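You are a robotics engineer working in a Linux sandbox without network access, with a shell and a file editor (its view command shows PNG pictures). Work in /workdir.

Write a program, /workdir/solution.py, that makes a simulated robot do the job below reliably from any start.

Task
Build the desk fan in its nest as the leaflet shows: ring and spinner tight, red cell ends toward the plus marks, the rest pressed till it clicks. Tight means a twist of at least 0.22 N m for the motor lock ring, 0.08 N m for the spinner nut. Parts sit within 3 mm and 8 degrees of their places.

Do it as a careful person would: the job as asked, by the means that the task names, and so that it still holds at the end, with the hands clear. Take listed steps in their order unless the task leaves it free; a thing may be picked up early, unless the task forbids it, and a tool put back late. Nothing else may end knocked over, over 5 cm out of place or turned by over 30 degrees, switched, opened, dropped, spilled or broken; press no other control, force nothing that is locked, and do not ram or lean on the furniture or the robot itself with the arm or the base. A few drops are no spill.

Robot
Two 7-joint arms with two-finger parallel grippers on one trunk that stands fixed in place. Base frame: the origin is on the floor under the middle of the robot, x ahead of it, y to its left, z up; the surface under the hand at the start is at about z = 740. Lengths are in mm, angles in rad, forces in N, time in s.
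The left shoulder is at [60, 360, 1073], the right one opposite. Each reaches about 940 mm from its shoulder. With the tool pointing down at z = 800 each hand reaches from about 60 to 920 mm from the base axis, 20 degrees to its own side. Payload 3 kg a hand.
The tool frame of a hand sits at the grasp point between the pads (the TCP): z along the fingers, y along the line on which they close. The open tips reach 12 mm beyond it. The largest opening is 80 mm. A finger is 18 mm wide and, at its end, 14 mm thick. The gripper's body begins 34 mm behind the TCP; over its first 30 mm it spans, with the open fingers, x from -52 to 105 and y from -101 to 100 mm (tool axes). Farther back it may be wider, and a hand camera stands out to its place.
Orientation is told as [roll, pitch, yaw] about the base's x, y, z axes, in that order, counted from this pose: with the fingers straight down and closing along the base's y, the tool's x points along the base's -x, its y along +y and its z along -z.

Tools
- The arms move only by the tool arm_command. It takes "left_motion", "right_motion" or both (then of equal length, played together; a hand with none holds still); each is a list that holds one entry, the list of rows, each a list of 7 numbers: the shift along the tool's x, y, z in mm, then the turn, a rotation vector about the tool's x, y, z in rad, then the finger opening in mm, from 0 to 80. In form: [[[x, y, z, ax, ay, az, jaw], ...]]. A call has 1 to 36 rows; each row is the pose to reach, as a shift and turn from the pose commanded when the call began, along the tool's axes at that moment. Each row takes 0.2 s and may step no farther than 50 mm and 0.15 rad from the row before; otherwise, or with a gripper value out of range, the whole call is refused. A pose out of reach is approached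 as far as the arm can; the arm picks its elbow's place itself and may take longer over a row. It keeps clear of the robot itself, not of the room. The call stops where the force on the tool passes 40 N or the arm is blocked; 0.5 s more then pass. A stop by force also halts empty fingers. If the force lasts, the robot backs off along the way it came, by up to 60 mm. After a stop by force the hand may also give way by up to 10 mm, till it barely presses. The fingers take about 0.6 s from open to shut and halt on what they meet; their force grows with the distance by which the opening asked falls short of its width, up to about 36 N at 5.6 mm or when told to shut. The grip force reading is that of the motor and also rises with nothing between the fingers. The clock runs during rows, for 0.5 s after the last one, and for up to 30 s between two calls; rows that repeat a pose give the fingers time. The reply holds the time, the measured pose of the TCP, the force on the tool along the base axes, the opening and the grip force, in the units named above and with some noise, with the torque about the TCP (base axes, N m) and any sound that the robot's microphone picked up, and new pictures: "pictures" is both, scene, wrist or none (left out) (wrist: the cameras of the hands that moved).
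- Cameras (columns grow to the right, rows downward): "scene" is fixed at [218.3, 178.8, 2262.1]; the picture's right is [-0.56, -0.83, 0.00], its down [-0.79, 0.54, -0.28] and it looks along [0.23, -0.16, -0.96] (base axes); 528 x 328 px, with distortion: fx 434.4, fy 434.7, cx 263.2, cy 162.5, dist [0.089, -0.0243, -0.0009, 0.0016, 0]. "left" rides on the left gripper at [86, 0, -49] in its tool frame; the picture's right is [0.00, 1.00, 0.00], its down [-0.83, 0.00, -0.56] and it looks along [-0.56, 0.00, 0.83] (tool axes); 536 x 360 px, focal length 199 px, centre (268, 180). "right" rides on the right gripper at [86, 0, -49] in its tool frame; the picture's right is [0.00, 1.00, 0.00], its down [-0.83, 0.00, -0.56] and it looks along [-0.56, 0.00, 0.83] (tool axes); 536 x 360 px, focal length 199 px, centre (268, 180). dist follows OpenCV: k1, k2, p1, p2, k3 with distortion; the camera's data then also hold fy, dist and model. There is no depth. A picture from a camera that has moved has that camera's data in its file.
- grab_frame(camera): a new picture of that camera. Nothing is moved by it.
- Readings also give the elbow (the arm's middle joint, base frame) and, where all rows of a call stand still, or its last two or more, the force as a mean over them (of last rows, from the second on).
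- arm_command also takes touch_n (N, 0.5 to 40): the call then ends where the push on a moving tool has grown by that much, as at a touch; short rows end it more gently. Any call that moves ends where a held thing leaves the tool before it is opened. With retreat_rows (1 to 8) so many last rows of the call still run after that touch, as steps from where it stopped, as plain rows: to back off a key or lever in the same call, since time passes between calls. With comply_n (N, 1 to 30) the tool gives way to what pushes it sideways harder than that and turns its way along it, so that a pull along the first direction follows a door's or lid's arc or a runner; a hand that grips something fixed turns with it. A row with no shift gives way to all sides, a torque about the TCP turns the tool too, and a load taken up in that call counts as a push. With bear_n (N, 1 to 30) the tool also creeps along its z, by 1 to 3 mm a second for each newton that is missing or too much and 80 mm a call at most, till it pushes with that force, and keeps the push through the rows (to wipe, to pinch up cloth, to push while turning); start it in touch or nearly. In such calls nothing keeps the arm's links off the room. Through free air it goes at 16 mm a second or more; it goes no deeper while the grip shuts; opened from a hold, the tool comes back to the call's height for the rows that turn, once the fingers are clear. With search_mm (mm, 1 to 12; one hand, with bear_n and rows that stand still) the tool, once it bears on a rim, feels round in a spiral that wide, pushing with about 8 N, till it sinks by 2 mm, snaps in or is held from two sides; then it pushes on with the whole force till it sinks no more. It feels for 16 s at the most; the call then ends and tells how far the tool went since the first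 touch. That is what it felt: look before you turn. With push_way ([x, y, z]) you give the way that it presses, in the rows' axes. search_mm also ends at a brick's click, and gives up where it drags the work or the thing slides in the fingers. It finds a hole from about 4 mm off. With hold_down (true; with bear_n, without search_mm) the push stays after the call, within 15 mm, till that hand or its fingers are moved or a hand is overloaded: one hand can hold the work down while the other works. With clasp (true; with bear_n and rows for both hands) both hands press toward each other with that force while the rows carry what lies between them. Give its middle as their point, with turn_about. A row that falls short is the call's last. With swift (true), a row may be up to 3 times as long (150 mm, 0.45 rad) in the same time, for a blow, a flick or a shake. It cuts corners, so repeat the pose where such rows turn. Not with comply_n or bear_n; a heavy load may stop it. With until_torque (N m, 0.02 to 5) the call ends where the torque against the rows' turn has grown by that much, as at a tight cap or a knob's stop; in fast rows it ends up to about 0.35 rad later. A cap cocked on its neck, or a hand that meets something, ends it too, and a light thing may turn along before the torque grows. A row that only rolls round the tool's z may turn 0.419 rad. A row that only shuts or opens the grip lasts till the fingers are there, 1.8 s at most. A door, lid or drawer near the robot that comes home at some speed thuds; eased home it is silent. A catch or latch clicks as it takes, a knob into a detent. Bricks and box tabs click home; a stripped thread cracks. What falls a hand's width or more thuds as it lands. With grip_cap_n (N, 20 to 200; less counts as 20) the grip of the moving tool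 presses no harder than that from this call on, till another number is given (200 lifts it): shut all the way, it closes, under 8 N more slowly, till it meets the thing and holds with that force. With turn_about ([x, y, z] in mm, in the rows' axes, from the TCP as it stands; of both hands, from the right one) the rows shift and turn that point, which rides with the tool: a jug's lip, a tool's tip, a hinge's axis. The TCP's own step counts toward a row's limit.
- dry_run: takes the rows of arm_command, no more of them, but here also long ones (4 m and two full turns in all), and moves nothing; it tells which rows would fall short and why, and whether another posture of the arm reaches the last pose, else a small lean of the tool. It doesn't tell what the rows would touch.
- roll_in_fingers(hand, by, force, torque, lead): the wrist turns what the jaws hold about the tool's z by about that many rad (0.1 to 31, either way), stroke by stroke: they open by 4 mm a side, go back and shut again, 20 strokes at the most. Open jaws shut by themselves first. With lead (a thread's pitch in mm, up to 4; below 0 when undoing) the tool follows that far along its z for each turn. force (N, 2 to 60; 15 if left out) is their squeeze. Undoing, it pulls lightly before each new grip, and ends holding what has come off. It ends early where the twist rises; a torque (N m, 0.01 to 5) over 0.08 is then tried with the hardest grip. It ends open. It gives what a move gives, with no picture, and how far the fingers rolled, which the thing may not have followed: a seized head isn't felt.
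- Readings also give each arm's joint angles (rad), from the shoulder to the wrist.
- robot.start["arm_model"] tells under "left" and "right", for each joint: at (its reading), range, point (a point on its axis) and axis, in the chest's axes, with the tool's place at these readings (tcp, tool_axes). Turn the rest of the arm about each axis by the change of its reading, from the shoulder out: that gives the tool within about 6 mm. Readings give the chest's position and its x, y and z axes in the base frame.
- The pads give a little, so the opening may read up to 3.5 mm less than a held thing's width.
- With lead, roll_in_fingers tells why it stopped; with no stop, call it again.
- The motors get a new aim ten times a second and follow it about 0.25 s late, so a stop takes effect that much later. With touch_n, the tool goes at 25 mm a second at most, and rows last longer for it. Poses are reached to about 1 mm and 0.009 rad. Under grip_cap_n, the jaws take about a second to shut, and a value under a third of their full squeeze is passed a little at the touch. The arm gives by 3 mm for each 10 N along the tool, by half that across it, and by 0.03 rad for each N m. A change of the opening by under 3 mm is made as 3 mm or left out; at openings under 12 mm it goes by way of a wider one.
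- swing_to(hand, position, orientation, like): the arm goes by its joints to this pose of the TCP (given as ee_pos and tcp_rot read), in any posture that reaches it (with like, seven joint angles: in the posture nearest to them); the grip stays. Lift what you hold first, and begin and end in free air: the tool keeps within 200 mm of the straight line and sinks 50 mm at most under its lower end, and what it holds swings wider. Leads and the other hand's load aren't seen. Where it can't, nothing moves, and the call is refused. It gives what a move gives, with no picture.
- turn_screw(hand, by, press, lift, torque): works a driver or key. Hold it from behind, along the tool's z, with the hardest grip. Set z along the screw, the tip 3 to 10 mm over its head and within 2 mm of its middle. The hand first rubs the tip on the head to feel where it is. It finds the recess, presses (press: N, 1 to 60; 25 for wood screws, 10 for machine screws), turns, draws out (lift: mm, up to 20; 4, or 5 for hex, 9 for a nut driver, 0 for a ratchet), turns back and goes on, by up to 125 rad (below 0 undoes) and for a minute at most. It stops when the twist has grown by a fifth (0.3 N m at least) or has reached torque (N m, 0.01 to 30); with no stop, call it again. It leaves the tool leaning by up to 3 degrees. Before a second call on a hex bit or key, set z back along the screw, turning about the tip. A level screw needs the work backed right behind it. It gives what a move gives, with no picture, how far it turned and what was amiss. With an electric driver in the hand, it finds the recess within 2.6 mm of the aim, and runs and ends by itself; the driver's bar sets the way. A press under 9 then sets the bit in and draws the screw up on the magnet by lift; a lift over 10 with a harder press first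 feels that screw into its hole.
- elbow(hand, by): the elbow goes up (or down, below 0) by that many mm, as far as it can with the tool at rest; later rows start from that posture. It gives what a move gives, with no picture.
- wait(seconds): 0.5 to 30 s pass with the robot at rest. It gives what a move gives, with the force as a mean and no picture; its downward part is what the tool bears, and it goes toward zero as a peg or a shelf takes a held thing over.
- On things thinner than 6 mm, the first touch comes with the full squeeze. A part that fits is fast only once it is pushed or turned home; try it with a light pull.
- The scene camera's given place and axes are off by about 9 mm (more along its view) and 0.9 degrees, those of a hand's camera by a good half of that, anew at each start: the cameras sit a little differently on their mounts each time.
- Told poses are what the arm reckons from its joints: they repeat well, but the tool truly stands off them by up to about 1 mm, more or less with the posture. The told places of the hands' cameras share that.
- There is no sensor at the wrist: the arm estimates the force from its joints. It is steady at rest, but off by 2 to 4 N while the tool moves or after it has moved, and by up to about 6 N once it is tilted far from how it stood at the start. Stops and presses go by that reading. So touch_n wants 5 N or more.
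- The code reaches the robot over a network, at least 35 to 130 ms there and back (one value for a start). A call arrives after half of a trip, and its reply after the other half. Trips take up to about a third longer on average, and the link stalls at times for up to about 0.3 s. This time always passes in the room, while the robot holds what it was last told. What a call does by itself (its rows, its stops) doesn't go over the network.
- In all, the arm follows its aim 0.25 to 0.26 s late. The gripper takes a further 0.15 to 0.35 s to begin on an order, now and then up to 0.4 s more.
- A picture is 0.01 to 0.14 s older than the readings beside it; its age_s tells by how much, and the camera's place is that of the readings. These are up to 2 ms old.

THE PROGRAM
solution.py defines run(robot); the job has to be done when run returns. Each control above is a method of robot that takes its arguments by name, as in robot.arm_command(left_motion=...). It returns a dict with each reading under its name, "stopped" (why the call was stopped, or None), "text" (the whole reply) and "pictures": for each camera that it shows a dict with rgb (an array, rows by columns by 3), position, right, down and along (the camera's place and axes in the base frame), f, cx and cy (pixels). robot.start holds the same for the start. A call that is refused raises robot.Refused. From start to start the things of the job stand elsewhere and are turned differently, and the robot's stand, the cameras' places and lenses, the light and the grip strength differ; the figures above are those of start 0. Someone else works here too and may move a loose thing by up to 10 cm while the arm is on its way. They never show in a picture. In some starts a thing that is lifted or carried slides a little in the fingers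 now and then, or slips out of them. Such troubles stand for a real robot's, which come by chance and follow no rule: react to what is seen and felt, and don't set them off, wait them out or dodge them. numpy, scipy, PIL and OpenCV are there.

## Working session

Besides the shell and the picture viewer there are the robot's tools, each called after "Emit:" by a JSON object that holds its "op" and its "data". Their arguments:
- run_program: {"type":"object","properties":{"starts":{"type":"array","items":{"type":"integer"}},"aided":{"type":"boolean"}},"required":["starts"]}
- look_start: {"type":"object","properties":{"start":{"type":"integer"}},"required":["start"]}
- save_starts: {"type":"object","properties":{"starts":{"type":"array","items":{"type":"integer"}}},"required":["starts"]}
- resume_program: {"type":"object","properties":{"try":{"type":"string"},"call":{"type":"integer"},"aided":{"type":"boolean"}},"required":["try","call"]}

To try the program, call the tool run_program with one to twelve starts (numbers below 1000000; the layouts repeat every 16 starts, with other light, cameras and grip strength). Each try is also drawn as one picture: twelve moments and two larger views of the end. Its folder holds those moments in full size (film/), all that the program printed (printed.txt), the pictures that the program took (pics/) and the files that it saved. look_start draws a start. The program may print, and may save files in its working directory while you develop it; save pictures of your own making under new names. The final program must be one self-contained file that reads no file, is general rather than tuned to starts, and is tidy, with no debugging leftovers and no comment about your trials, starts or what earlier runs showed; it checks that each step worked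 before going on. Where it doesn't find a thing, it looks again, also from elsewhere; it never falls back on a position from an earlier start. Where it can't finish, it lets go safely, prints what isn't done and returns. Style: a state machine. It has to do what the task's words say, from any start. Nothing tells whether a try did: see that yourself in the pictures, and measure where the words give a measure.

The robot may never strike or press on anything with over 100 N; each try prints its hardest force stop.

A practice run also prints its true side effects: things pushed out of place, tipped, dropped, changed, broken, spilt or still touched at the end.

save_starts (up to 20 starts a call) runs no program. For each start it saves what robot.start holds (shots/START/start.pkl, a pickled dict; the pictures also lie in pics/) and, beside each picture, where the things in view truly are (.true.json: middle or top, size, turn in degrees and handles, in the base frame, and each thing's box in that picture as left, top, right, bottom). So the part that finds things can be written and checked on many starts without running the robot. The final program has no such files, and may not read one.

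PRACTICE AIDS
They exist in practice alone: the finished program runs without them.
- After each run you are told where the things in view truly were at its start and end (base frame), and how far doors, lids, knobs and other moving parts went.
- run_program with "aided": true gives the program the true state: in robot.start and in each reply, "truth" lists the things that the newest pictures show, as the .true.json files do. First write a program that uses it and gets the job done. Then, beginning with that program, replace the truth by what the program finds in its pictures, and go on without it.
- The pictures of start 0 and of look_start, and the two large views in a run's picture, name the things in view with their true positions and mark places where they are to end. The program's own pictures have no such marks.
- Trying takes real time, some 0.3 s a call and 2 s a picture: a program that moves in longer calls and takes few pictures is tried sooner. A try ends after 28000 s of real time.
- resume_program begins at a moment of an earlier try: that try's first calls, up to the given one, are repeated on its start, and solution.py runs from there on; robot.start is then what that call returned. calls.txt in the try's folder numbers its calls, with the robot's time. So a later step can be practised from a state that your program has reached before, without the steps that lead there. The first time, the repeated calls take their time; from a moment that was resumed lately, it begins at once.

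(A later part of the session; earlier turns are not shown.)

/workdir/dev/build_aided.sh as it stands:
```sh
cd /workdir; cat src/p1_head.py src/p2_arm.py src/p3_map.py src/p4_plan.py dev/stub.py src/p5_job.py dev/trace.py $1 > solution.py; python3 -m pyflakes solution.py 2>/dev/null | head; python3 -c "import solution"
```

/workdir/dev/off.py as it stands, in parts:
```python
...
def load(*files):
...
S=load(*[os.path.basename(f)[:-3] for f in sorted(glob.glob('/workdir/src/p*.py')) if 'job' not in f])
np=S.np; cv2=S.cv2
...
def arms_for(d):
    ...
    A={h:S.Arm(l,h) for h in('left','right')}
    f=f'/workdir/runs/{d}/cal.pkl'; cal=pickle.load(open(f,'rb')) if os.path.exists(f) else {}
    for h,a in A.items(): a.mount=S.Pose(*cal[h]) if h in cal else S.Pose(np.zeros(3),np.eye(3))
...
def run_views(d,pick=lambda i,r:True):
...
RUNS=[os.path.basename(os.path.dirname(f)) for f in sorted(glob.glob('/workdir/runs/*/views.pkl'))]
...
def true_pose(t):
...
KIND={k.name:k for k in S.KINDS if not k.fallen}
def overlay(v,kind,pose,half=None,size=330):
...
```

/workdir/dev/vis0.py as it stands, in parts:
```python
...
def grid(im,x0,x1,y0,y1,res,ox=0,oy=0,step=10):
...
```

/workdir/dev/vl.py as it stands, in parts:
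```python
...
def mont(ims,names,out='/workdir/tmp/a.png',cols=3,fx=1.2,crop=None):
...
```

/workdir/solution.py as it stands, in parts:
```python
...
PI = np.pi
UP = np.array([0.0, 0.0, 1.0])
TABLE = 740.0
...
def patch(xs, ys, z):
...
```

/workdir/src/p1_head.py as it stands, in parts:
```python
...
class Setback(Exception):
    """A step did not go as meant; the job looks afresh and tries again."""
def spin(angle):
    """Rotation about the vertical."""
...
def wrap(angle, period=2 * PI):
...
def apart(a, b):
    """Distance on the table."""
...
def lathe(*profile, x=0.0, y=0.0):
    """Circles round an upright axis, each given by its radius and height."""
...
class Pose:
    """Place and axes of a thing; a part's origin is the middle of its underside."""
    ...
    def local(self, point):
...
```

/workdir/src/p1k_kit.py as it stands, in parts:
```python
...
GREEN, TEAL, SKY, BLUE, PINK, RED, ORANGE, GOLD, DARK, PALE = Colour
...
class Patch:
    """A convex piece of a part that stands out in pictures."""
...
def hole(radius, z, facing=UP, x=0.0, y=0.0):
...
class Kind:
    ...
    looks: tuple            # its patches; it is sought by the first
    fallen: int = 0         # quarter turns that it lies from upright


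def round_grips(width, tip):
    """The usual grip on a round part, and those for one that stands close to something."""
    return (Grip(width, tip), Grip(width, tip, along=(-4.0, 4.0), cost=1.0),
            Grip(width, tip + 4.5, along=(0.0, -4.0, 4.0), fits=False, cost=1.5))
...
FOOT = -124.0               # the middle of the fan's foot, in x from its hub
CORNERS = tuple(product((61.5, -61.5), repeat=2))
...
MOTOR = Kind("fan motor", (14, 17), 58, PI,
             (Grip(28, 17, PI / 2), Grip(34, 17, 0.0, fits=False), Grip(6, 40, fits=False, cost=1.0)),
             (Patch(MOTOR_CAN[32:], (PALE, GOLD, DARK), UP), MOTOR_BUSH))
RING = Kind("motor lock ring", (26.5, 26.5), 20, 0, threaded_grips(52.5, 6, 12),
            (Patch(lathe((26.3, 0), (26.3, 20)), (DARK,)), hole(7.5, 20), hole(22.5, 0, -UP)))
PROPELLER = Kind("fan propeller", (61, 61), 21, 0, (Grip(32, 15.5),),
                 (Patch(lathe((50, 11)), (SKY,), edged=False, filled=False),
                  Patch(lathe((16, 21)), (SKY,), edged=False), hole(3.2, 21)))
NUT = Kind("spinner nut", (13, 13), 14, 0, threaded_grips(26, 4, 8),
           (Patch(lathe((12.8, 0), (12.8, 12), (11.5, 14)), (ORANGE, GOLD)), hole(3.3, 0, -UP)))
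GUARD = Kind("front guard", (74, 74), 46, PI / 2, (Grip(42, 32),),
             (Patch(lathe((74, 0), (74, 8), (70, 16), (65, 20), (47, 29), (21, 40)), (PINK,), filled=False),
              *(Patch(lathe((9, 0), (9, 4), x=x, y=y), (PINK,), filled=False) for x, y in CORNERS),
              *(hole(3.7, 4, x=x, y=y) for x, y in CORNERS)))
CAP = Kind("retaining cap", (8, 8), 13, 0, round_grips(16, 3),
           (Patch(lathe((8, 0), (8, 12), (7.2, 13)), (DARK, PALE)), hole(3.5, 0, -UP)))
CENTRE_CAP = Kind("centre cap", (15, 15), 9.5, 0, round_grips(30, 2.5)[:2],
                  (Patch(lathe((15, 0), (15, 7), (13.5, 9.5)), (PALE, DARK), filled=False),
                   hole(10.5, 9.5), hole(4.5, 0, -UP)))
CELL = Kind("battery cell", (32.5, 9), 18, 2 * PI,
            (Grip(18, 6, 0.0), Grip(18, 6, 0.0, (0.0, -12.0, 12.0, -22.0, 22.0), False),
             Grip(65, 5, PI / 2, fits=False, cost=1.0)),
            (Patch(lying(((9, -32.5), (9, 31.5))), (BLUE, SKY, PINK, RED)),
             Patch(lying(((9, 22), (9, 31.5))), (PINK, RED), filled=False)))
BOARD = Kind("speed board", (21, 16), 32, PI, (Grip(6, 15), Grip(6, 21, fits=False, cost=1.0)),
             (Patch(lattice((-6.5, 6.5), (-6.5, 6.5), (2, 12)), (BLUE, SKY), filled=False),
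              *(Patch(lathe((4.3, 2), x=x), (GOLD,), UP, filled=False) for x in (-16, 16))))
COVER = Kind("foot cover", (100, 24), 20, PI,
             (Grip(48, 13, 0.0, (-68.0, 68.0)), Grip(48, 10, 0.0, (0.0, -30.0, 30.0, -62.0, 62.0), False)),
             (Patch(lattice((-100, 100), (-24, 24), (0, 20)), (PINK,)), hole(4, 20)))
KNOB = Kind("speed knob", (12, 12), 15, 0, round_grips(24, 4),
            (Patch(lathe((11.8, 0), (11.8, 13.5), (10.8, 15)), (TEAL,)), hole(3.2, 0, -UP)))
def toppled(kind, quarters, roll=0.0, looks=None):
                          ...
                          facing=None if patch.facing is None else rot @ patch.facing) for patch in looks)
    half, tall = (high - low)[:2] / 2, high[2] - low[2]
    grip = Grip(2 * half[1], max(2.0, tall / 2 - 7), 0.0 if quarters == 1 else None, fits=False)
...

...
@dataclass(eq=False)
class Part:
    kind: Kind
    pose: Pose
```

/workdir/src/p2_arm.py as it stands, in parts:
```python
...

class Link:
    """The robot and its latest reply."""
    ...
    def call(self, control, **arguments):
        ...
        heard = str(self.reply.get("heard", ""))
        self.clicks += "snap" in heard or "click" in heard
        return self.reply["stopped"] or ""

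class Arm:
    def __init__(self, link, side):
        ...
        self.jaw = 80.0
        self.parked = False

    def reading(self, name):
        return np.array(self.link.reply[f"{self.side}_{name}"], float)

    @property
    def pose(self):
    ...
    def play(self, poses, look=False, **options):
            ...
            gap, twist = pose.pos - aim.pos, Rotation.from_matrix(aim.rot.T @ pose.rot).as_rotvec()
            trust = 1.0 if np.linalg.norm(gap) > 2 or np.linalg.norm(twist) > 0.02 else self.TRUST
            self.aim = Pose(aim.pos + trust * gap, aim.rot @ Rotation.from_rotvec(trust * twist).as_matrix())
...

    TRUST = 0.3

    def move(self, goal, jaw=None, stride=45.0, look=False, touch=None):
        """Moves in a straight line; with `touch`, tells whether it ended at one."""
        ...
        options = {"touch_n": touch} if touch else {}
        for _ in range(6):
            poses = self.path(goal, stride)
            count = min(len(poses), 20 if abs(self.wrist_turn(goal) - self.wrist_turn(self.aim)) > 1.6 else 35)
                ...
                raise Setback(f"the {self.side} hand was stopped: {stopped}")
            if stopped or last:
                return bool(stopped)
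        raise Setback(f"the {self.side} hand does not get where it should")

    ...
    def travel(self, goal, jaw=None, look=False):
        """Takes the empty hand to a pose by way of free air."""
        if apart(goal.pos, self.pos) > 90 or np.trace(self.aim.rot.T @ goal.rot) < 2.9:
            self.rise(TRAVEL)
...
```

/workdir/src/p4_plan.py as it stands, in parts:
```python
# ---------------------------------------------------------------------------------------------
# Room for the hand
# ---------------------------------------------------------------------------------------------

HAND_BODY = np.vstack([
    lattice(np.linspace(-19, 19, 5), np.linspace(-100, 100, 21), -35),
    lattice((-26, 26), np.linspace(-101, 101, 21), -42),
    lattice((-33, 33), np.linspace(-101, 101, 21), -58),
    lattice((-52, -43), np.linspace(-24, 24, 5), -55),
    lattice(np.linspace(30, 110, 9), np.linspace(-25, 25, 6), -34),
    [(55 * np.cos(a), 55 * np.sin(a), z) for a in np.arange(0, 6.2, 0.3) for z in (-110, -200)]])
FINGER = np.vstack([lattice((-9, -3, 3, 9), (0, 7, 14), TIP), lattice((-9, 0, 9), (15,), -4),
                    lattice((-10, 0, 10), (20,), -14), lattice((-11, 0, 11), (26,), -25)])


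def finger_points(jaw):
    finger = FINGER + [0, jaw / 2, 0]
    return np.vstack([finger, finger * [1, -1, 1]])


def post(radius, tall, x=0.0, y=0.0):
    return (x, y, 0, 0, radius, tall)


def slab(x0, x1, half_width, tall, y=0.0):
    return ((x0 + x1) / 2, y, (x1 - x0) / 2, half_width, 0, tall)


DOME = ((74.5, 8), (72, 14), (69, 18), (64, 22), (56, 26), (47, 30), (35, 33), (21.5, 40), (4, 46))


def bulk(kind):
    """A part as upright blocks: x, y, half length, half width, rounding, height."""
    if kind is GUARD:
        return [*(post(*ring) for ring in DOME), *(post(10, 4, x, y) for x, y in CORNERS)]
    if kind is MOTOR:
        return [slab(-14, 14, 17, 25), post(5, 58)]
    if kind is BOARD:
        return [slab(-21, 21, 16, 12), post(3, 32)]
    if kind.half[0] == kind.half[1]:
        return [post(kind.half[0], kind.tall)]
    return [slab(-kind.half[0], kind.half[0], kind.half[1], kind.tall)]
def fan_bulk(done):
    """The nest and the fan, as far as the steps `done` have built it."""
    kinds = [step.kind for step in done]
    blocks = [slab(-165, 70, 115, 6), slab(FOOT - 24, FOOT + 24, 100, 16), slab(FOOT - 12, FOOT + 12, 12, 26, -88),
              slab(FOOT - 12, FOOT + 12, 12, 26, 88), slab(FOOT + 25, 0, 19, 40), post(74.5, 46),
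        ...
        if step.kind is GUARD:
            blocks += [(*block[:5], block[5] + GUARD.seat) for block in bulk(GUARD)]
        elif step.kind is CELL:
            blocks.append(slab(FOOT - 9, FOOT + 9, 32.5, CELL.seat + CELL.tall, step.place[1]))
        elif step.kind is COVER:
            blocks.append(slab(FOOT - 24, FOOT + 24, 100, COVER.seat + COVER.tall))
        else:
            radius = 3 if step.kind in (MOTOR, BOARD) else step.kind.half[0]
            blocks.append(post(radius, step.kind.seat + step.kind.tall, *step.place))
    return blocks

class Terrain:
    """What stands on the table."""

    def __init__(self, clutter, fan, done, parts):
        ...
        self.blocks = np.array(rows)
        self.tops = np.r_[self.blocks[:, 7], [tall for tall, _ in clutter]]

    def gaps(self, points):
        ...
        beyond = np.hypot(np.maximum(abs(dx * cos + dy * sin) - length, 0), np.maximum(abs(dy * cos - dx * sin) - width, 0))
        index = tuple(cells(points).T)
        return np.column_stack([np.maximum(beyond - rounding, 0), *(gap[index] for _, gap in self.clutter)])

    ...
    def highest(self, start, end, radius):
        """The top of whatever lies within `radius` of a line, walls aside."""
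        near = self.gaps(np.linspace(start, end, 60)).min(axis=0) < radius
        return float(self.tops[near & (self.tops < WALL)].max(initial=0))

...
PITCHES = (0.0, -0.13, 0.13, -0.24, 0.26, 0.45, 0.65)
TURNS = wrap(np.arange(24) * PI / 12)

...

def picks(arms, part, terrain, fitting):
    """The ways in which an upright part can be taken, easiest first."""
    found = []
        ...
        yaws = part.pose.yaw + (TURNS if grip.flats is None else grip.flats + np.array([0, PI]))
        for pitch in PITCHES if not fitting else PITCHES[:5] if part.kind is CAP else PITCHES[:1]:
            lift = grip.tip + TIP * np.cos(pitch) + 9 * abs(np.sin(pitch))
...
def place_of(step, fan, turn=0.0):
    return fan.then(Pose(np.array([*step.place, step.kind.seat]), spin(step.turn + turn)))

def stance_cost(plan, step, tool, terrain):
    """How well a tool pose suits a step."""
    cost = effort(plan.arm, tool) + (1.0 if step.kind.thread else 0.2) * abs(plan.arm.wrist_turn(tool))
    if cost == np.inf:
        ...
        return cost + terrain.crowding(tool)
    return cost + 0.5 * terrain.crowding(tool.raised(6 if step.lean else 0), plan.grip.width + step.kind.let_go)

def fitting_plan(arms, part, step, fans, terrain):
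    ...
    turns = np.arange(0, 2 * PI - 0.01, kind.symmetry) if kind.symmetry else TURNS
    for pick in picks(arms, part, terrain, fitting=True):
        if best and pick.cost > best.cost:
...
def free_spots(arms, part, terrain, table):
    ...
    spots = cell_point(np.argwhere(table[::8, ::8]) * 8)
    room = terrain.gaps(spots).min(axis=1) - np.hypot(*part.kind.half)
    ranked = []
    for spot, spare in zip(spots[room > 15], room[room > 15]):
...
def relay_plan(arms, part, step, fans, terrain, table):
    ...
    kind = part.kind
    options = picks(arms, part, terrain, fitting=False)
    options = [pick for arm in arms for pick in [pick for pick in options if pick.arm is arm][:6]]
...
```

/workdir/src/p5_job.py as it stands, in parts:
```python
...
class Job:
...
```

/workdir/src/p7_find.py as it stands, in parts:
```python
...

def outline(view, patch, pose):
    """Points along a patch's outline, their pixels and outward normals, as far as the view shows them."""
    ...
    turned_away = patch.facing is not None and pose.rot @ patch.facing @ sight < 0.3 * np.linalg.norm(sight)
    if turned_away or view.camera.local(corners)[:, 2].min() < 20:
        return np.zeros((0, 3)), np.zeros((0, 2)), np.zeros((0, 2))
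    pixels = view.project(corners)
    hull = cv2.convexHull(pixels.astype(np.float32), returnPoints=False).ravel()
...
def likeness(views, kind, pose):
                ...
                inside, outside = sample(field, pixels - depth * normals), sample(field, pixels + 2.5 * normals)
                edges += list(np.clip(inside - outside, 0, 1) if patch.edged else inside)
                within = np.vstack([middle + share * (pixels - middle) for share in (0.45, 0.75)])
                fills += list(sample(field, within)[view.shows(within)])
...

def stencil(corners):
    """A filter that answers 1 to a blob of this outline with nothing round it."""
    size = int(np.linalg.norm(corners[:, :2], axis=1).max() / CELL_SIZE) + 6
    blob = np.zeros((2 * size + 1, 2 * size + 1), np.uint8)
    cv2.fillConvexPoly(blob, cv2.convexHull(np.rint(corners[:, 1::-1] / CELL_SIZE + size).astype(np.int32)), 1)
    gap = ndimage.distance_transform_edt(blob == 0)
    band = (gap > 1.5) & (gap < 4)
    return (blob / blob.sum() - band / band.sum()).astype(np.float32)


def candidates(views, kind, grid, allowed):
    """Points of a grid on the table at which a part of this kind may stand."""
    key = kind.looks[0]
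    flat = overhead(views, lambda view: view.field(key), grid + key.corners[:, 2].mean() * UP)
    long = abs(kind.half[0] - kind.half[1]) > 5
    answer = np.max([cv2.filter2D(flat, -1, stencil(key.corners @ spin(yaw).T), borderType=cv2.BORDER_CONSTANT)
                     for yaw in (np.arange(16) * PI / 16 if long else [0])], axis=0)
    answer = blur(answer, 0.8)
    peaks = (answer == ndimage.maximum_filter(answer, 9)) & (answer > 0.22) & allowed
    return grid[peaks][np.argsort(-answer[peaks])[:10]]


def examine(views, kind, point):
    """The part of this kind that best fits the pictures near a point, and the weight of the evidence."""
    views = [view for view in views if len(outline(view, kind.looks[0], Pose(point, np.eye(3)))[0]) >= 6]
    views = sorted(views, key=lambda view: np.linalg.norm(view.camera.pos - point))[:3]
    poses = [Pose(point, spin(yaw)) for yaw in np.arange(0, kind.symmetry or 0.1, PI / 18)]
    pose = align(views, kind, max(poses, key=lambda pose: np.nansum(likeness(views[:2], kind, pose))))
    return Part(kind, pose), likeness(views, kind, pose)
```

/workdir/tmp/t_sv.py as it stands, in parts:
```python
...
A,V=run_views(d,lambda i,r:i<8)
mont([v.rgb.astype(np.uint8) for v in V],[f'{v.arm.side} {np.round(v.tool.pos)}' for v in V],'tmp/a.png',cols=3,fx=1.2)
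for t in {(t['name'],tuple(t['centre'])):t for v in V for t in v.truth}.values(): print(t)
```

```bash
cd /workdir && cp -r src src_old1 && python3 - <<'EOF'
import re
def sub(f,a,b,n=1):
    s=open(f).read(); assert a in s,(f,a); open(f,'w').write(s.replace(a,b) if n==0 else s.replace(a,b,n))
f='src/p1k_kit.py'
sub(f,"hole(7.5, 20)","hole(8.3, 20)")
sub(f,"(Patch(lathe((50, 11)), (SKY,), edged=False, filled=False),","(Patch(lathe((59, 11)), (SKY,), edged=False),")
sub(f,"""class Part:
    kind: Kind
    pose: Pose
""","""class Part:
    kind: Kind
    pose: Pose
    evidence: float = 1.0

    def covers(self, point, margin):
        offset = abs(self.pose.local(point)[:2])
        if self.kind.half[0] == self.kind.half[1]:
            return np.linalg.norm(offset) < self.kind.half[0] + margin
        return all(offset < np.add(self.kind.half, margin))
""")
sub(f,"half, tall = (high - low)[:2] / 2, high[2] - low[2]","half, tall = np.round((high - low)[:2] / 2, 1), high[2] - low[2]")

f='src/p7_find.py'
s=open(f).read()
s=s[:s.index('def stencil(')]+'''def stencil(corners):
    """Two filters: the mean inside this outline, and the mean in a band round it."""
    size = int(np.linalg.norm(corners[:, :2], axis=1).max() / CELL_SIZE) + 6
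    blob = np.zeros((2 * size + 1, 2 * size + 1), np.uint8)
    cv2.fillConvexPoly(blob, cv2.convexHull(np.rint(corners[:, 1::-1] / CELL_SIZE + size).astype(np.int32)), 1)
    gap = ndimage.distance_transform_edt(blob == 0)
    band = (gap > 1.5) & (gap < 4)
    return np.float32(blob / blob.sum()), np.float32(band / band.sum())


def candidates(views, kind, grid, ground, allowed):
    """Points of a grid at which a part of this kind may stand, with bare ground round it."""
    key = kind.looks[0]
    flat = overhead(views, lambda view: view.field(key), grid + key.corners[:, 2].mean() * UP)
    answers = []
    for yaw in np.arange(16) * PI / 16 if abs(kind.half[0] - kind.half[1]) > 5 else [0]:
        blob, band = stencil(key.corners @ spin(yaw).T)
        answers.append(cv2.filter2D(flat, -1, blob - band) * np.minimum(2 * cv2.filter2D(ground, -1, band), 1))
    answer = blur(np.max(answers, axis=0), 0.8)
    peaks = (answer == ndimage.maximum_filter(answer, 9)) & (answer > 0.2) & allowed
    return grid[peaks][np.argsort(-answer[peaks])[:10]]


def examine(views, kind, point):
    """The part of this kind that best fits the pictures near a point."""
    views = [view for view in views if len(outline(view, kind.looks[0], Pose(point, np.eye(3)))[0]) >= 6]
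    views = sorted(views, key=lambda view: np.linalg.norm(view.camera.pos - point))[:3]
    poses = [Pose(point, spin(yaw)) for yaw in np.arange(0, kind.symmetry or 0.1, PI / 18)]
    pose = align(views, kind, max(poses, key=lambda pose: np.nansum(likeness(views[:2], kind, pose))))
    scores = likeness(views, kind, pose)
    return Part(kind, pose, float(np.nansum(scores - 0.25)) if scores[0] > 0.4 else 0.0)


def find_parts(views, kinds, grid, allowed=True):
    """The parts that the pictures show on a grid; of two that would overlap, the likelier counts."""
    ground = overhead(views, lambda view: view.mask((GREEN,)), grid)
    guesses = [examine(views, kind, point)
               for kind in kinds for point in candidates(views, kind, grid, ground, allowed)]
    parts = []
    for guess in sorted(guesses, key=lambda part: -part.evidence):
        if guess.evidence > 0 and not any(part.covers(guess.pose.pos, 5) or guess.covers(part.pose.pos, 5)
                                          for part in parts):
            parts.append(guess)
    return parts
'''
s=s.replace("""                edges += list(np.clip(inside - outside, 0, 1) if patch.edged else inside)
""","""                edges += list(np.clip(inside - outside, 0, 1) if patch.edged else np.ones(len(pixels)))
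""")
s=s.replace("""    if turned_away or view.camera.local(corners)[:, 2].min() < 20:
        return np.zeros((0, 3)), np.zeros((0, 2)), np.zeros((0, 2))
""","""    corners = in_front(view, corners)
    if turned_away or len(corners) < 3:
        return np.zeros((0, 3)), np.zeros((0, 2)), np.zeros((0, 2))
""")
s=s.replace('''def outline(view''','''def in_front(view, corners, near=30.0):
    """The corners of a convex shape, cut off where it comes too near the camera's plane."""
    depths = view.camera.local(corners)[:, 2] - near
    far = depths >= 0
    share = (depths[far, None] / (depths[far, None] - depths[~far]))[..., None]
    cuts = corners[far, None] * (1 - share) + corners[~far] * share
    return np.vstack([corners[far], cuts.reshape(-1, 3)])


def outline(view''')
open(f,'w').write(s+'\n\n')

open('src/p3_map.py','w').write('''# ---------------------------------------------------------------------------------------------
# The map's grid
# ---------------------------------------------------------------------------------------------

CELL_SIZE = 2.5
MAP_CORNER = np.array([150.0, -800.0])
MAP_SHAPE = (400, 680)


def cells(points):
    index = np.rint((np.asarray(points)[..., :2] - MAP_CORNER) / CELL_SIZE).astype(int)
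    return np.clip(index, 0, np.array(MAP_SHAPE) - 1)


def cell_point(index):
    return np.insert(np.asarray(index) * CELL_SIZE + MAP_CORNER, 2, TABLE, axis=-1)


GRID = cell_point(np.moveaxis(np.indices(MAP_SHAPE), 0, -1))


''')
open('src/p8_table.py','w').write('''# ---------------------------------------------------------------------------------------------
# The table
# ---------------------------------------------------------------------------------------------

FLAT_THING, CARTON, LEAFLET, LEAFLET_SLOPE = 14.0, 118.0, 270.0, 1.45


def bare_cells(views):
    """The map's cells in which some picture shows the table's own top."""
    bare = np.zeros(MAP_SHAPE, bool)
    for view in views:
        pixels = view.project(GRID)
        bare |= (sample(view.mask((GREEN,)), pixels) > 0.5) & view.shows(pixels)
    return bare


def table_top(bare):
    """The rectangle round the largest bare stretch."""
    labels, count = ndimage.label(ndimage.binary_opening(bare, iterations=3))
    if not count:
        raise Setback("the table is not to be seen")
    largest = np.argwhere(labels == 1 + np.bincount(labels.ravel())[1:].argmax())
    corners = cv2.boxPoints(cv2.minAreaRect(largest[:, ::-1].astype(np.int32)))
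    return cv2.fillConvexPoly(np.zeros(MAP_SHAPE, np.uint8), corners.astype(np.int32), 1) > 0


def clutter_heights(views, unknown):
    """How high each cell stands under things that are no part of the kit: flat ones, a carton, the leaflet."""
    labels, _ = ndimage.label(ndimage.binary_opening(unknown, iterations=4))
    large = (labels > 0) & (np.bincount(labels.ravel())[labels] * CELL_SIZE ** 2 > 12000)
    large = ndimage.binary_dilation(large, iterations=2)
    brown = blur(overhead(views, lambda view: view.mask((GOLD, ORANGE)), GRID) * large, 8) > 0.15
    ramp = np.minimum(20 + LEAFLET_SLOPE * CELL_SIZE * np.cumsum(large, axis=0), LEAFLET)
    return np.where(large, np.where(brown, CARTON, ramp), FLAT_THING * (labels > 0))


def map_table(views, fan, done, kinds):
    """The loose parts, the clutter, and the cells on which a part may be set down."""
    bare = bare_cells(views)
    top = table_top(bare)
    inner = ndimage.binary_erosion(top, iterations=4)

    def taken(parts, margin):
        gaps = Terrain(Clutter(), fan, done, parts).gaps(GRID[::2, ::2].reshape(-1, 3)).min(axis=1)
        return (gaps < margin).reshape(GRID[::2, ::2].shape[:2]).repeat(2, axis=0).repeat(2, axis=1)

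    parts = find_parts(views, kinds, GRID, inner & ~taken([], 2))
    heights = clutter_heights(views, inner & ~bare & ~taken(parts, 12))
    parts = [part for part in parts if heights[tuple(cells(part.pose.pos))] <= FLAT_THING]
    return parts, Clutter(heights), ndimage.binary_erosion(top, iterations=16)


''')
open('src/p1s_steps.py','w').write('''# ---------------------------------------------------------------------------------------------
# The leaflet's steps
# ---------------------------------------------------------------------------------------------

@dataclass(frozen=True, eq=False)
class Step:
    """One part and its place in the body's frame: origin under the hub, foot toward -x."""
    kind: Kind
    place: tuple
    rim: float              # height of the part's underside when it rests on the rim of its place
    seat: float             # ... and when it is home
    turn: float = 0.0
    push: float = 12.0      # the force with which it is put in
    click: bool = False     # whether it is held by a catch
    thread: tuple = None    # pitch, tightening torque in N m, squeeze in N
    lean: float = 0.0       # the hand turns it so far about its own length, to keep off the guard
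    straddle: float = 0.0   # the opening of the fingers that press it, to either side of a shaft
    beside: float = 0.0     # ... or how far from its middle they press, along the foot


STEPS = (
    Step(MOTOR, (0, 0), 23, 9, PI / 2),
    Step(RING, (0, 0), 23, 16, push=6, thread=(2, 0.3, 30), straddle=22),
    Step(PROPELLER, (0, 0), 67, 38, straddle=13),
    Step(NUT, (0, 0), 67, 59, push=5, thread=(1, 0.12, 20)),
    Step(GUARD, (0, 0), 59, 46),
    *(Step(CAP, corner, 59, 50, click=True) for corner in CORNERS),
    Step(CENTRE_CAP, (0, 0), 92, 87, push=14, click=True),
    *(Step(CELL, (FOOT, y), 24, 10, -PI / 2, push=6, click=True, lean=0.14) for y in (-59, 59)),
    Step(BOARD, (FOOT, 0), 22, 15, PI / 2),
    Step(COVER, (FOOT, 0), 29, 16, PI / 2, push=8, click=True, beside=22),
    Step(KNOB, (FOOT, 0), 47, 37, push=14, click=True),
)


''')

f='src/p4_plan.py'
sub(f,'''    if kind.half[0] == kind.half[1]:
        return [post(kind.half[0], kind.tall)]''','''    if kind.half[0] == kind.half[1]:
        return [post(kind.half[0], kind.tall)]''')
sub(f,'''    kinds = [step.kind for step in done]
''','')
sub(f,"block[5] + GUARD.seat)","block[5] + step.seat)")
sub(f,"CELL.seat + CELL.tall","step.seat + CELL.tall")
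sub(f,"COVER.seat + COVER.tall","step.seat + COVER.tall")
sub(f,"step.kind.seat + step.kind.tall","step.seat + step.kind.tall")
sub(f,'''class Terrain:
    """What stands on the table."""
''','''class Clutter:
    """Things that are no part of the kit, as layers: their tops, and each cell's distance from them."""

    def __init__(self, heights=np.zeros(MAP_SHAPE)):
        levels = (0, 14, 45, 80, 118, 155, 190, 230, 270)
        layers = [(top, heights > floor) for floor, top in zip(levels, levels[1:]) if (heights > floor).any()]
        self.tops = [top for top, _ in layers]
        self.gaps = np.zeros((*MAP_SHAPE, len(layers)), np.float32)
        for index, (_, layer) in enumerate(layers):
            self.gaps[..., index] = ndimage.distance_transform_edt(~layer) * CELL_SIZE


class Terrain:
    """What stands on the table."""
''')
sub(f,"[tall for tall, _ in clutter]]","clutter.tops]")
sub(f,'''        index = tuple(cells(points).T)
        return np.column_stack([np.maximum(beyond - rounding, 0), *(gap[index] for _, gap in self.clutter)])''','''        return np.hstack([np.maximum(beyond - rounding, 0), self.clutter.gaps[tuple(cells(points).T)]])''')
sub(f,'''        """The top of whatever lies within `radius` of a line, walls aside."""''','''        """The top of whatever lies within `radius` of a line."""''')
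sub(f,"self.tops[near & (self.tops < WALL)]","self.tops[near]")
sub(f,'''def picks(arms, part, terrain, fitting):
    """The ways in which an upright part can be taken, easiest first."""''','''def picks(arms, part, terrain, pitches=PITCHES, fitting=False):
    """The ways in which a part can be taken, easiest first."""''')
sub(f,"for pitch in PITCHES if not fitting else PITCHES[:5] if part.kind is CAP else PITCHES[:1]:","for pitch in pitches:")
sub(f,"[*step.place, step.kind.seat]","[*step.place, step.seat]")
sub(f,"1.0 if step.kind.thread else","1.0 if step.thread else")
sub(f,"plan.grip.width + step.kind.let_go)","plan.grip.width + LET_GO)")
sub(f,"picks(arms, part, terrain, fitting=True):","picks(arms, part, terrain, PITCHES[:1 if step.thread else 5], fitting=True):")
sub(f,"picks(arms, part, terrain, fitting=False)","picks(arms, part, terrain)")
sub(f,"- np.hypot(*part.kind.half)\n","- part.kind.radius\n")
sub(f,"TURNS = wrap(","LET_GO = 7.5                # the fingers open by so much to leave a part in its place\nTURNS = wrap(")
sub('src/p1k_kit.py',"""    fallen: int = 0         # quarter turns that it lies from upright
""","""    fallen: int = 0         # quarter turns that it lies from upright

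    @property
    def radius(self):
        return float(np.hypot(*self.half)) if self.half[0] != self.half[1] else self.half[0] + 22 * (self is GUARD)
""")

f='src/p2_arm.py'
sub(f,'''        self.clicks += "snap" in heard or "click" in heard
''','''        self.clicks += ("snap" in heard or "click" in heard) - ("pop" in heard)
''')
sub(f,'''        self.parked = False

    def reading''','''        self.parked = False
        self.home = link.reply[f"{side}_joint angles"]
        self.mount = Pose(np.zeros(3), np.eye(3))   # its camera's true pose, from the told one
        self.white = np.ones(3, np.float32)         # the tint in which that camera shows grey

    def reading''')
sub(f,"else self.TRUST","else 0.3")
sub(f,"""    TRUST = 0.3

""","")
sub(f,'''            if stopped or last:
                return bool(stopped)
        raise Setback(f"the {self.side} hand does not get where it should")''','''            if stopped or last and np.linalg.norm(self.pos - goal.pos) < 6 and alike(self.pose, goal, 0.06):
                return bool(stopped)
        raise Setback(f"the {self.side} hand does not get where it should")''')
sub(f,"for _ in range(6):\n            poses","for _ in range(4):\n            poses")
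sub(f,"np.trace(self.aim.rot.T @ goal.rot) < 2.9","not alike(self.aim, goal, 0.32)")
sub(f,'''class Link:''','''def alike(one, other, angle):
    """Whether two poses differ by less than this turn."""
    return np.trace(one.rot.T @ other.rot) > 1 + 2 * np.cos(angle)


class Link:''')
EOF
cat > tmp/t_map.py <<'EOF'
import sys; sys.path.insert(0,'dev')
from off import *
ims=[];N=[]
for d in sys.argv[1:] or RUNS:
    A,V=run_views(d,lambda i,r:i<8); t0=time.time()
    cal=pickle.load(open(f'runs/{d}/cal.pkl','rb')); fan=S.Pose(*cal['fanleft'])
    parts,clutter,table=S.map_table(V,fan,[],[k for k in S.KINDS if not k.fallen])
    T=[t for t in {(t['name'],tuple(t['centre'])):t for v in V for t in v.truth}.values() if t['name'] in KIND]
    out=[]; errs=[]; used=set(); ev={}
    for p in parts:
        c=[t for t in T if t['name']==p.kind.name and S.apart(true_pose(t).pos,p.pose.pos)<8]
        if not c: out.append(f'FALSE {p.kind.name} {np.round(p.pose.pos[:2]-fan.pos[:2])} {p.evidence:.2f}'); continue
        used.add(id(c[0])); errs.append(S.apart(true_pose(c[0]).pos,p.pose.pos)); ev.setdefault(p.kind.name[-6:],[]).append(p.evidence)
        if p.kind.symmetry and abs(S.wrap(p.pose.yaw-true_pose(c[0]).yaw,p.kind.symmetry))>0.1: out.append(f'YAW {p.kind.name} {S.wrap(p.pose.yaw-true_pose(c[0]).yaw,p.kind.symmetry):.2f}')
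    out+=[f"MISSED {t['name']} {t['centre']}" for t in T if id(t) not in used]
    print(d,len(T),f'{time.time()-t0:.1f}s maxerr {max(errs):.1f}',' '.join(f'{k}:{min(v):.2f}' for k,v in sorted(ev.items()) if min(v)<0.5),*out,sep=' | ')
    im=np.zeros(S.MAP_SHAPE+(3,),np.uint8); im[table]=(0,70,0)
    for i,t in enumerate(clutter.tops): im[clutter.gaps[...,i]==0]=(min(255,60+t*0.75),0,255-min(255,t*2))
    g=S.Terrain(S.Clutter(),fan,[],parts).gaps(S.GRID[::2,::2].reshape(-1,3)).min(axis=1).reshape(200,340).repeat(2,0).repeat(2,1)
    im[g==0]=(220,220,220); ims.append(im[::-1,::-1]); N.append(d)
    pickle.dump((fan.pos,[(p.kind.name,p.pose.pos,p.pose.yaw) for p in parts],clutter.tops,clutter.gaps.astype(np.float16),table),open(f'tmp/lay_{d.split("start")[1]}.pkl','wb'))
mont(ims,N,'tmp/a.png',cols=4,fx=0.7)
EOF
python3 -W ignore tmp/t_map.py
```

```text
011_start2 | 15 | 7.2s maxerr 2.4 | d knob:0.43 ng cap:0.29 re cap:0.50 | FALSE centre cap [208. 240.] 0.39 | FALSE centre cap [208. 262.] 0.18 | FALSE retaining cap [ 218. -133.] 0.18 | FALSE spinner nut [ 249. -403.] 0.15 | FALSE centre cap [ -84. -367.] 0.11 | FALSE fan motor [196. 125.] 0.05 | FALSE centre cap [ -83. -324.] 0.05 | FALSE centre cap [ -58. -323.] 0.04 | FALSE centre cap [ -58. -367.] 0.02
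011_start8 | 15 | 7.3s maxerr 3.4 | ng cap:0.35 | FALSE retaining cap [236. 292.] 0.20 | FALSE spinner nut [ 253. -585.] 0.17 | FALSE centre cap [ -84. -369.] 0.14 | FALSE centre cap [ -59. -368.] 0.08 | FALSE centre cap [ -83. -324.] 0.06 | FALSE centre cap [ -59. -326.] 0.06
012_start0 | 15 | 7.2s maxerr 1.4 | ng cap:0.35 | FALSE retaining cap [ -89. -320.] 0.27 | FALSE centre cap [229. 229.] 0.20 | FALSE retaining cap [224. -84.] 0.18 | FALSE fan motor [234. 604.] 0.17 | FALSE retaining cap [ -89. -374.] 0.16 | FALSE centre cap [ -59. -368.] 0.07 | FALSE centre cap [ -59. -325.] 0.03 | MISSED retaining cap [511.0, -25.0, 746.0]
012_start1 | 15 | 7.1s maxerr 3.0 | ng cap:0.23 | FALSE retaining cap [220. 214.] 0.23 | FALSE retaining cap [ -89. -322.] 0.20 | FALSE spinner nut [ 251. -584.] 0.19 | FALSE centre cap [ -84. -368.] 0.13 | FALSE centre cap [ -60. -325.] 0.04 | FALSE centre cap [ -61. -369.] 0.03 | MISSED speed knob [409.0, 373.0, 748.0]
012_start11 | 15 | 7.2s maxerr 2.1 | ng cap:0.26 re cap:0.50 | FALSE retaining cap [254. 264.] 0.23 | FALSE retaining cap [196. -58.] 0.22 | FALSE retaining cap [ 189. -136.] 0.21 | FALSE spinner nut [ 254. -458.] 0.20 | FALSE spinner nut [ 257. -583.] 0.16 | FALSE centre cap [ -81. -325.] 0.09 | FALSE centre cap [ -80. -368.] 0.07 | FALSE centre cap [ -57. -326.] 0.04 | FALSE centre cap [ -56. -368.] 0.02
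012_start3 | 15 | 6.8s maxerr 2.4 | ng cap:0.26 | FALSE retaining cap [233. 155.] 0.29 | FALSE retaining cap [243. 214.] 0.28 | FALSE retaining cap [ 221. -126.] 0.27 | FALSE retaining cap [ 223. -100.] 0.25 | FALSE motor lock ring [ -72. -340.] 0.16 | FALSE fan motor [217.  57.] 0.03
012_start5 | 15 | 7.3s maxerr 1.8 | ng cap:0.32 | YAW speed board -0.68 | FALSE retaining cap [ -90. -320.] 0.26 | FALSE spinner nut [ 251. -406.] 0.23 | FALSE retaining cap [ 231. -114.] 0.23 | FALSE retaining cap [ 230. -208.] 0.22 | FALSE spinner nut [ 254. -585.] 0.20 | FALSE retaining cap [249. 200.] 0.17 | FALSE centre cap [ -59. -326.] 0.17 | FALSE fan motor [229. 172.] 0.15 | FALSE centre cap [ -84. -368.] 0.10 | FALSE centre cap [ -60. -369.] 0.09 | FALSE fan motor [226.  41.] 0.09
012_start8 | 15 | 6.4s maxerr 2.2 | ng cap:0.38 re cap:0.49 | FALSE retaining cap [203. -29.] 0.25 | FALSE retaining cap [234. 293.] 0.24 | FALSE spinner nut [ 249. -405.] 0.17 | FALSE retaining cap [224. 231.] 0.16 | FALSE spinner nut [ 254. -584.] 0.16 | FALSE centre cap [ -83. -368.] 0.14 | FALSE centre cap [ -58. -368.] 0.09 | FALSE centre cap [ -58. -325.] 0.06 | FALSE centre cap [ -82. -325.] 0.03
013_start10 | 15 | 6.8s maxerr 4.0 | ng cap:0.23 re cap:0.47 | FALSE retaining cap [244. 263.] 0.20 | FALSE spinner nut [ 252. -401.] 0.20 | FALSE retaining cap [232. -66.] 0.19 | FALSE retaining cap [ 237. -140.] 0.18 | FALSE centre cap [ -81. -366.] 0.09 | FALSE centre cap [ -57. -323.] 0.07 | FALSE centre cap [ -80. -323.] 0.04 | FALSE fan motor [229. 119.] 0.04
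013_start12 | 15 | 7.8s maxerr 2.9 | ng cap:0.17 | FALSE retaining cap [ -87. -317.] 0.25 | FALSE retaining cap [191. 133.] 0.25 | FALSE retaining cap [ -52. -318.] 0.23 | FALSE spinner nut [ 249. -406.] 0.22 | FALSE centre cap [ -82. -367.] 0.15 | FALSE centre cap [ -59. -367.] 0.09 | FALSE centre cap [187. -14.] 0.06
013_start13 | 15 | 7.4s maxerr 3.7 |  board:0.36 ng cap:0.36 | FALSE centre cap [220. 100.] 0.38 | YAW speed board -0.85 | FALSE retaining cap [ -90. -321.] 0.33 | FALSE fan motor [-71. 622.] 0.29 | FALSE centre cap [213.  47.] 0.29 | FALSE spinner nut [ 254. -583.] 0.24 | FALSE fan motor [-28. 621.] 0.24 | FALSE spinner nut [ 249. -402.] 0.22 | FALSE fan motor [196.  90.] 0.20 | FALSE spinner nut [ 251. -454.] 0.18 | FALSE retaining cap [ 188. -232.] 0.17 | FALSE centre cap [ -59. -323.] 0.14 | FALSE centre cap [ -60. -367.] 0.11 | FALSE centre cap [ -85. -367.] 0.09 | FALSE fan motor [ 13. 622.] 0.09 | FALSE fan motor [189. -45.] 0.04
013_start14 | 15 | 7.3s maxerr 3.8 | ng cap:0.21 re cap:0.49 | FALSE retaining cap [241. -64.] 0.26 | FALSE centre cap [244. 250.] 0.20 | FALSE spinner nut [ 252. -404.] 0.18 | FALSE spinner nut [ 252. -459.] 0.17 | FALSE retaining cap [242. -91.] 0.16 | FALSE centre cap [ -83. -325.] 0.07 | FALSE centre cap [ -59. -325.] 0.07 | FALSE centre cap [ -82. -368.] 0.04 | FALSE centre cap [ -59. -368.] 0.01
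013_start15 | 15 | 7.5s maxerr 1.8 | ng cap:0.23 | YAW speed board -0.72 | FALSE centre cap [229. 194.] 0.46 | FALSE retaining cap [ 241. -184.] 0.28 | FALSE centre cap [231. 219.] 0.24 | FALSE retaining cap [ -88. -370.] 0.23 | FALSE spinner nut [ 251. -405.] 0.21 | FALSE centre cap [ -58. -325.] 0.09 | FALSE fan motor [210. 205.] 0.08 | FALSE centre cap [ -83. -325.] 0.07 | FALSE centre cap [ -59. -367.] 0.04
013_start2 | 15 | 6.7s maxerr 2.4 | d knob:0.48 ng cap:0.30 | FALSE fan motor [ 22. 620.] 0.23 | FALSE fan motor [ 77. 620.] 0.20 | FALSE retaining cap [202. 271.] 0.19 | FALSE spinner nut [ 249. -404.] 0.17 | FALSE retaining cap [197. 214.] 0.16 | FALSE centre cap [ -84. -366.] 0.09 | FALSE fan motor [152. 620.] 0.07 | FALSE fan motor [196. 127.] 0.07 | FALSE centre cap [ -60. -367.] 0.05 | FALSE centre cap [ 225. -128.] 0.05 | FALSE centre cap [ -60. -324.] 0.04 | FALSE centre cap [ -82. -324.] 0.04 | FALSE fan motor [185. 620.] 0.02
013_start4 | 15 | 6.9s maxerr 1.9 | ng cap:0.31 | FALSE retaining cap [212. 183.] 0.32 | FALSE centre cap [219. 212.] 0.28 | FALSE spinner nut [ 249. -404.] 0.19 | FALSE spinner nut [ 254. -581.] 0.16 | FALSE centre cap [230.  61.] 0.10 | FALSE centre cap [ -58. -324.] 0.04 | FALSE centre cap [ 253. -184.] 0.01 | FALSE centre cap [ -58. -366.] 0.01 | FALSE centre cap [ -83. -367.] 0.01
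013_start6 | 15 | 6.7s maxerr 1.7 | ng cap:0.34 | FALSE retaining cap [246. 146.] 0.25 | FALSE retaining cap [ 226. -217.] 0.18 | FALSE retaining cap [254. 186.] 0.16 | FALSE centre cap [ -82. -366.] 0.07 | FALSE centre cap [ -58. -366.] 0.06 | FALSE fan motor [238.  53.] 0.05 | FALSE centre cap [ -58. -325.] 0.04 | FALSE centre cap [ -82. -323.] 0.03
013_start7 | 15 | 6.7s maxerr 2.7 | ng cap:0.31 re cap:0.48 | FALSE spinner nut [ 252. -404.] 0.31 | FALSE centre cap [237. 210.] 0.29 | FALSE retaining cap [ -88. -317.] 0.24 | FALSE retaining cap [240. -89.] 0.17 | FALSE centre cap [ -82. -366.] 0.11 | FALSE centre cap [ -58. -366.] 0.07 | FALSE centre cap [ -58. -322.] 0.05 | FALSE fan motor [222.  59.] 0.03 | FALSE centre cap [ 255. -182.] 0.01
013_start9 | 15 | 7.1s maxerr 3.1 | ng cap:0.29 | FALSE retaining cap [242.  57.] 0.33 | FALSE retaining cap [246.  91.] 0.25 | FALSE retaining cap [ 233. -231.] 0.22 | FALSE retaining cap [ -89. -319.] 0.20 | FALSE centre cap [ -59. -366.] 0.04 | FALSE fan motor [237. -39.] 0.02 | FALSE centre cap [ -59. -324.] 0.01
```

View /workdir/tmp/a.png

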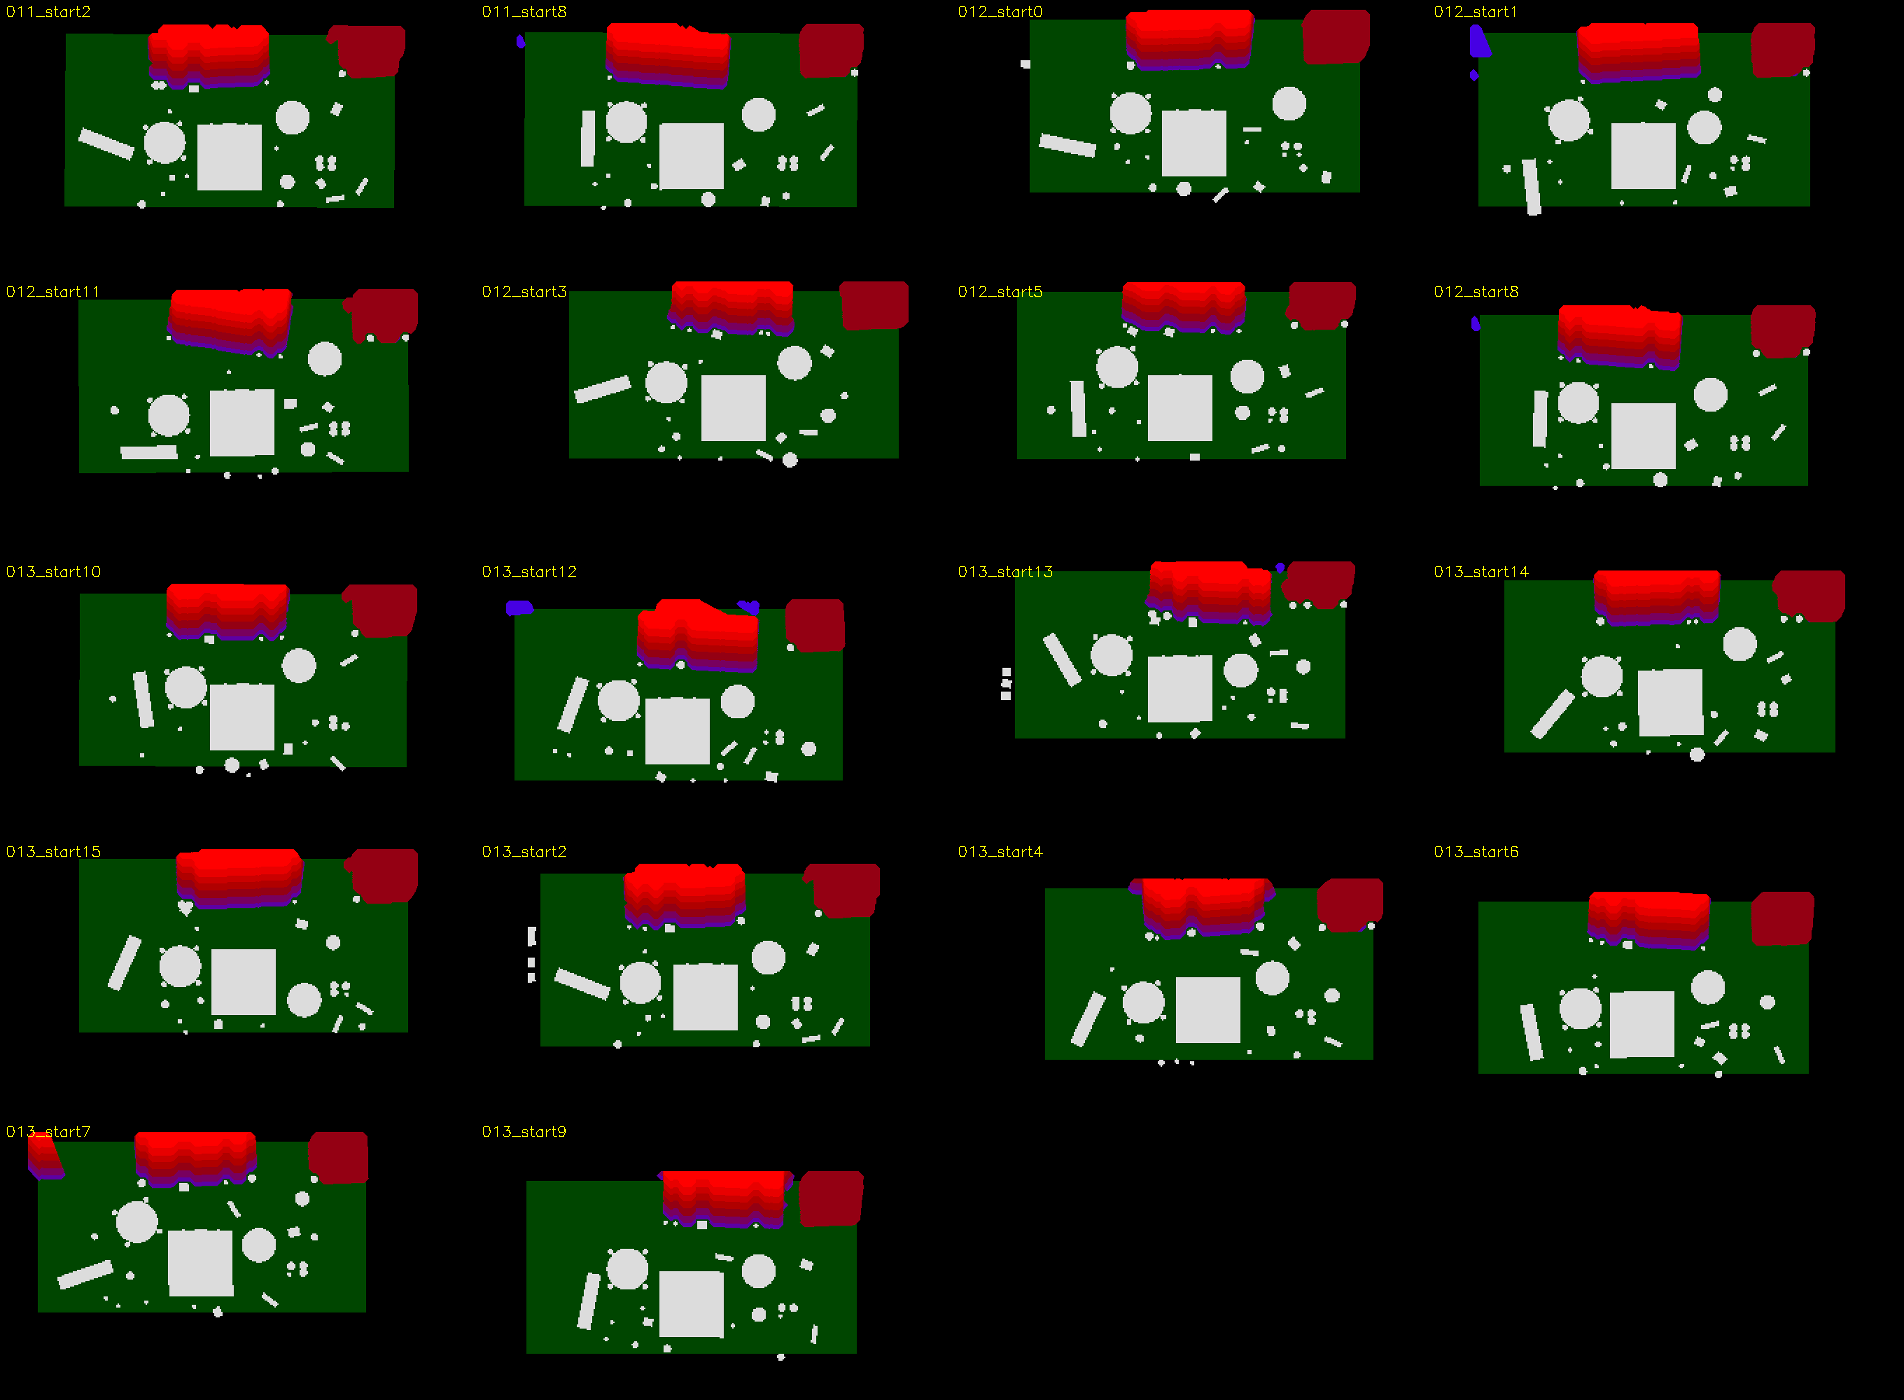

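```bash
cd /workdir && cat > tmp/t_cap.py <<'EOF'
import sys; sys.path.insert(0,'dev')
from off import *
ims=[];N=[]
def crop(v,img,p,size=150,half=26):
    c=v.project(p); s=half*199/max(v.camera.local(p)[2],30); k=size/2/s
    return cv2.warpAffine(img,np.array([[1/k,0,c[0]-s],[0,1/k,c[1]-s]]),(size,size),flags=cv2.INTER_NEAREST|cv2.WARP_INVERSE_MAP)
for d,name,near in (('012_start0','retaining cap',(511,-25)),('012_start1','speed knob',(409,373)),('013_start12','retaining cap',None),('013_start14','retaining cap',None)):
    A,V=run_views(d,lambda i,r:i<8)
    T=[t for t in {(t['name'],tuple(t['centre'])):t for v in V for t in v.truth}.values() if t['name']==name and (near is None or S.apart(t['centre'],near)<5)]
    for t in T[:3]:
        p=true_pose(t); k=KIND[name]
        vs=sorted([v for v in V if len(S.outline(v,k.looks[0],p)[0])>=6],key=lambda v:np.linalg.norm(v.camera.pos-p.pos))[:3]
        while len(vs)<3: vs.append(vs[-1])
        q=S.align(vs,k,p)
        for v in vs:
            ims+=[overlay(v,k,q,26,150),crop(v,labels(v),q.point([0,0,k.tall/2]))]; N+=[f'{S.likeness([v],k,q)[0]:.2f}','']
mont(ims,N,'tmp/a.png',cols=12,fx=1)
EOF
python3 -W ignore tmp/t_cap.py
```

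```text
(no output)
```

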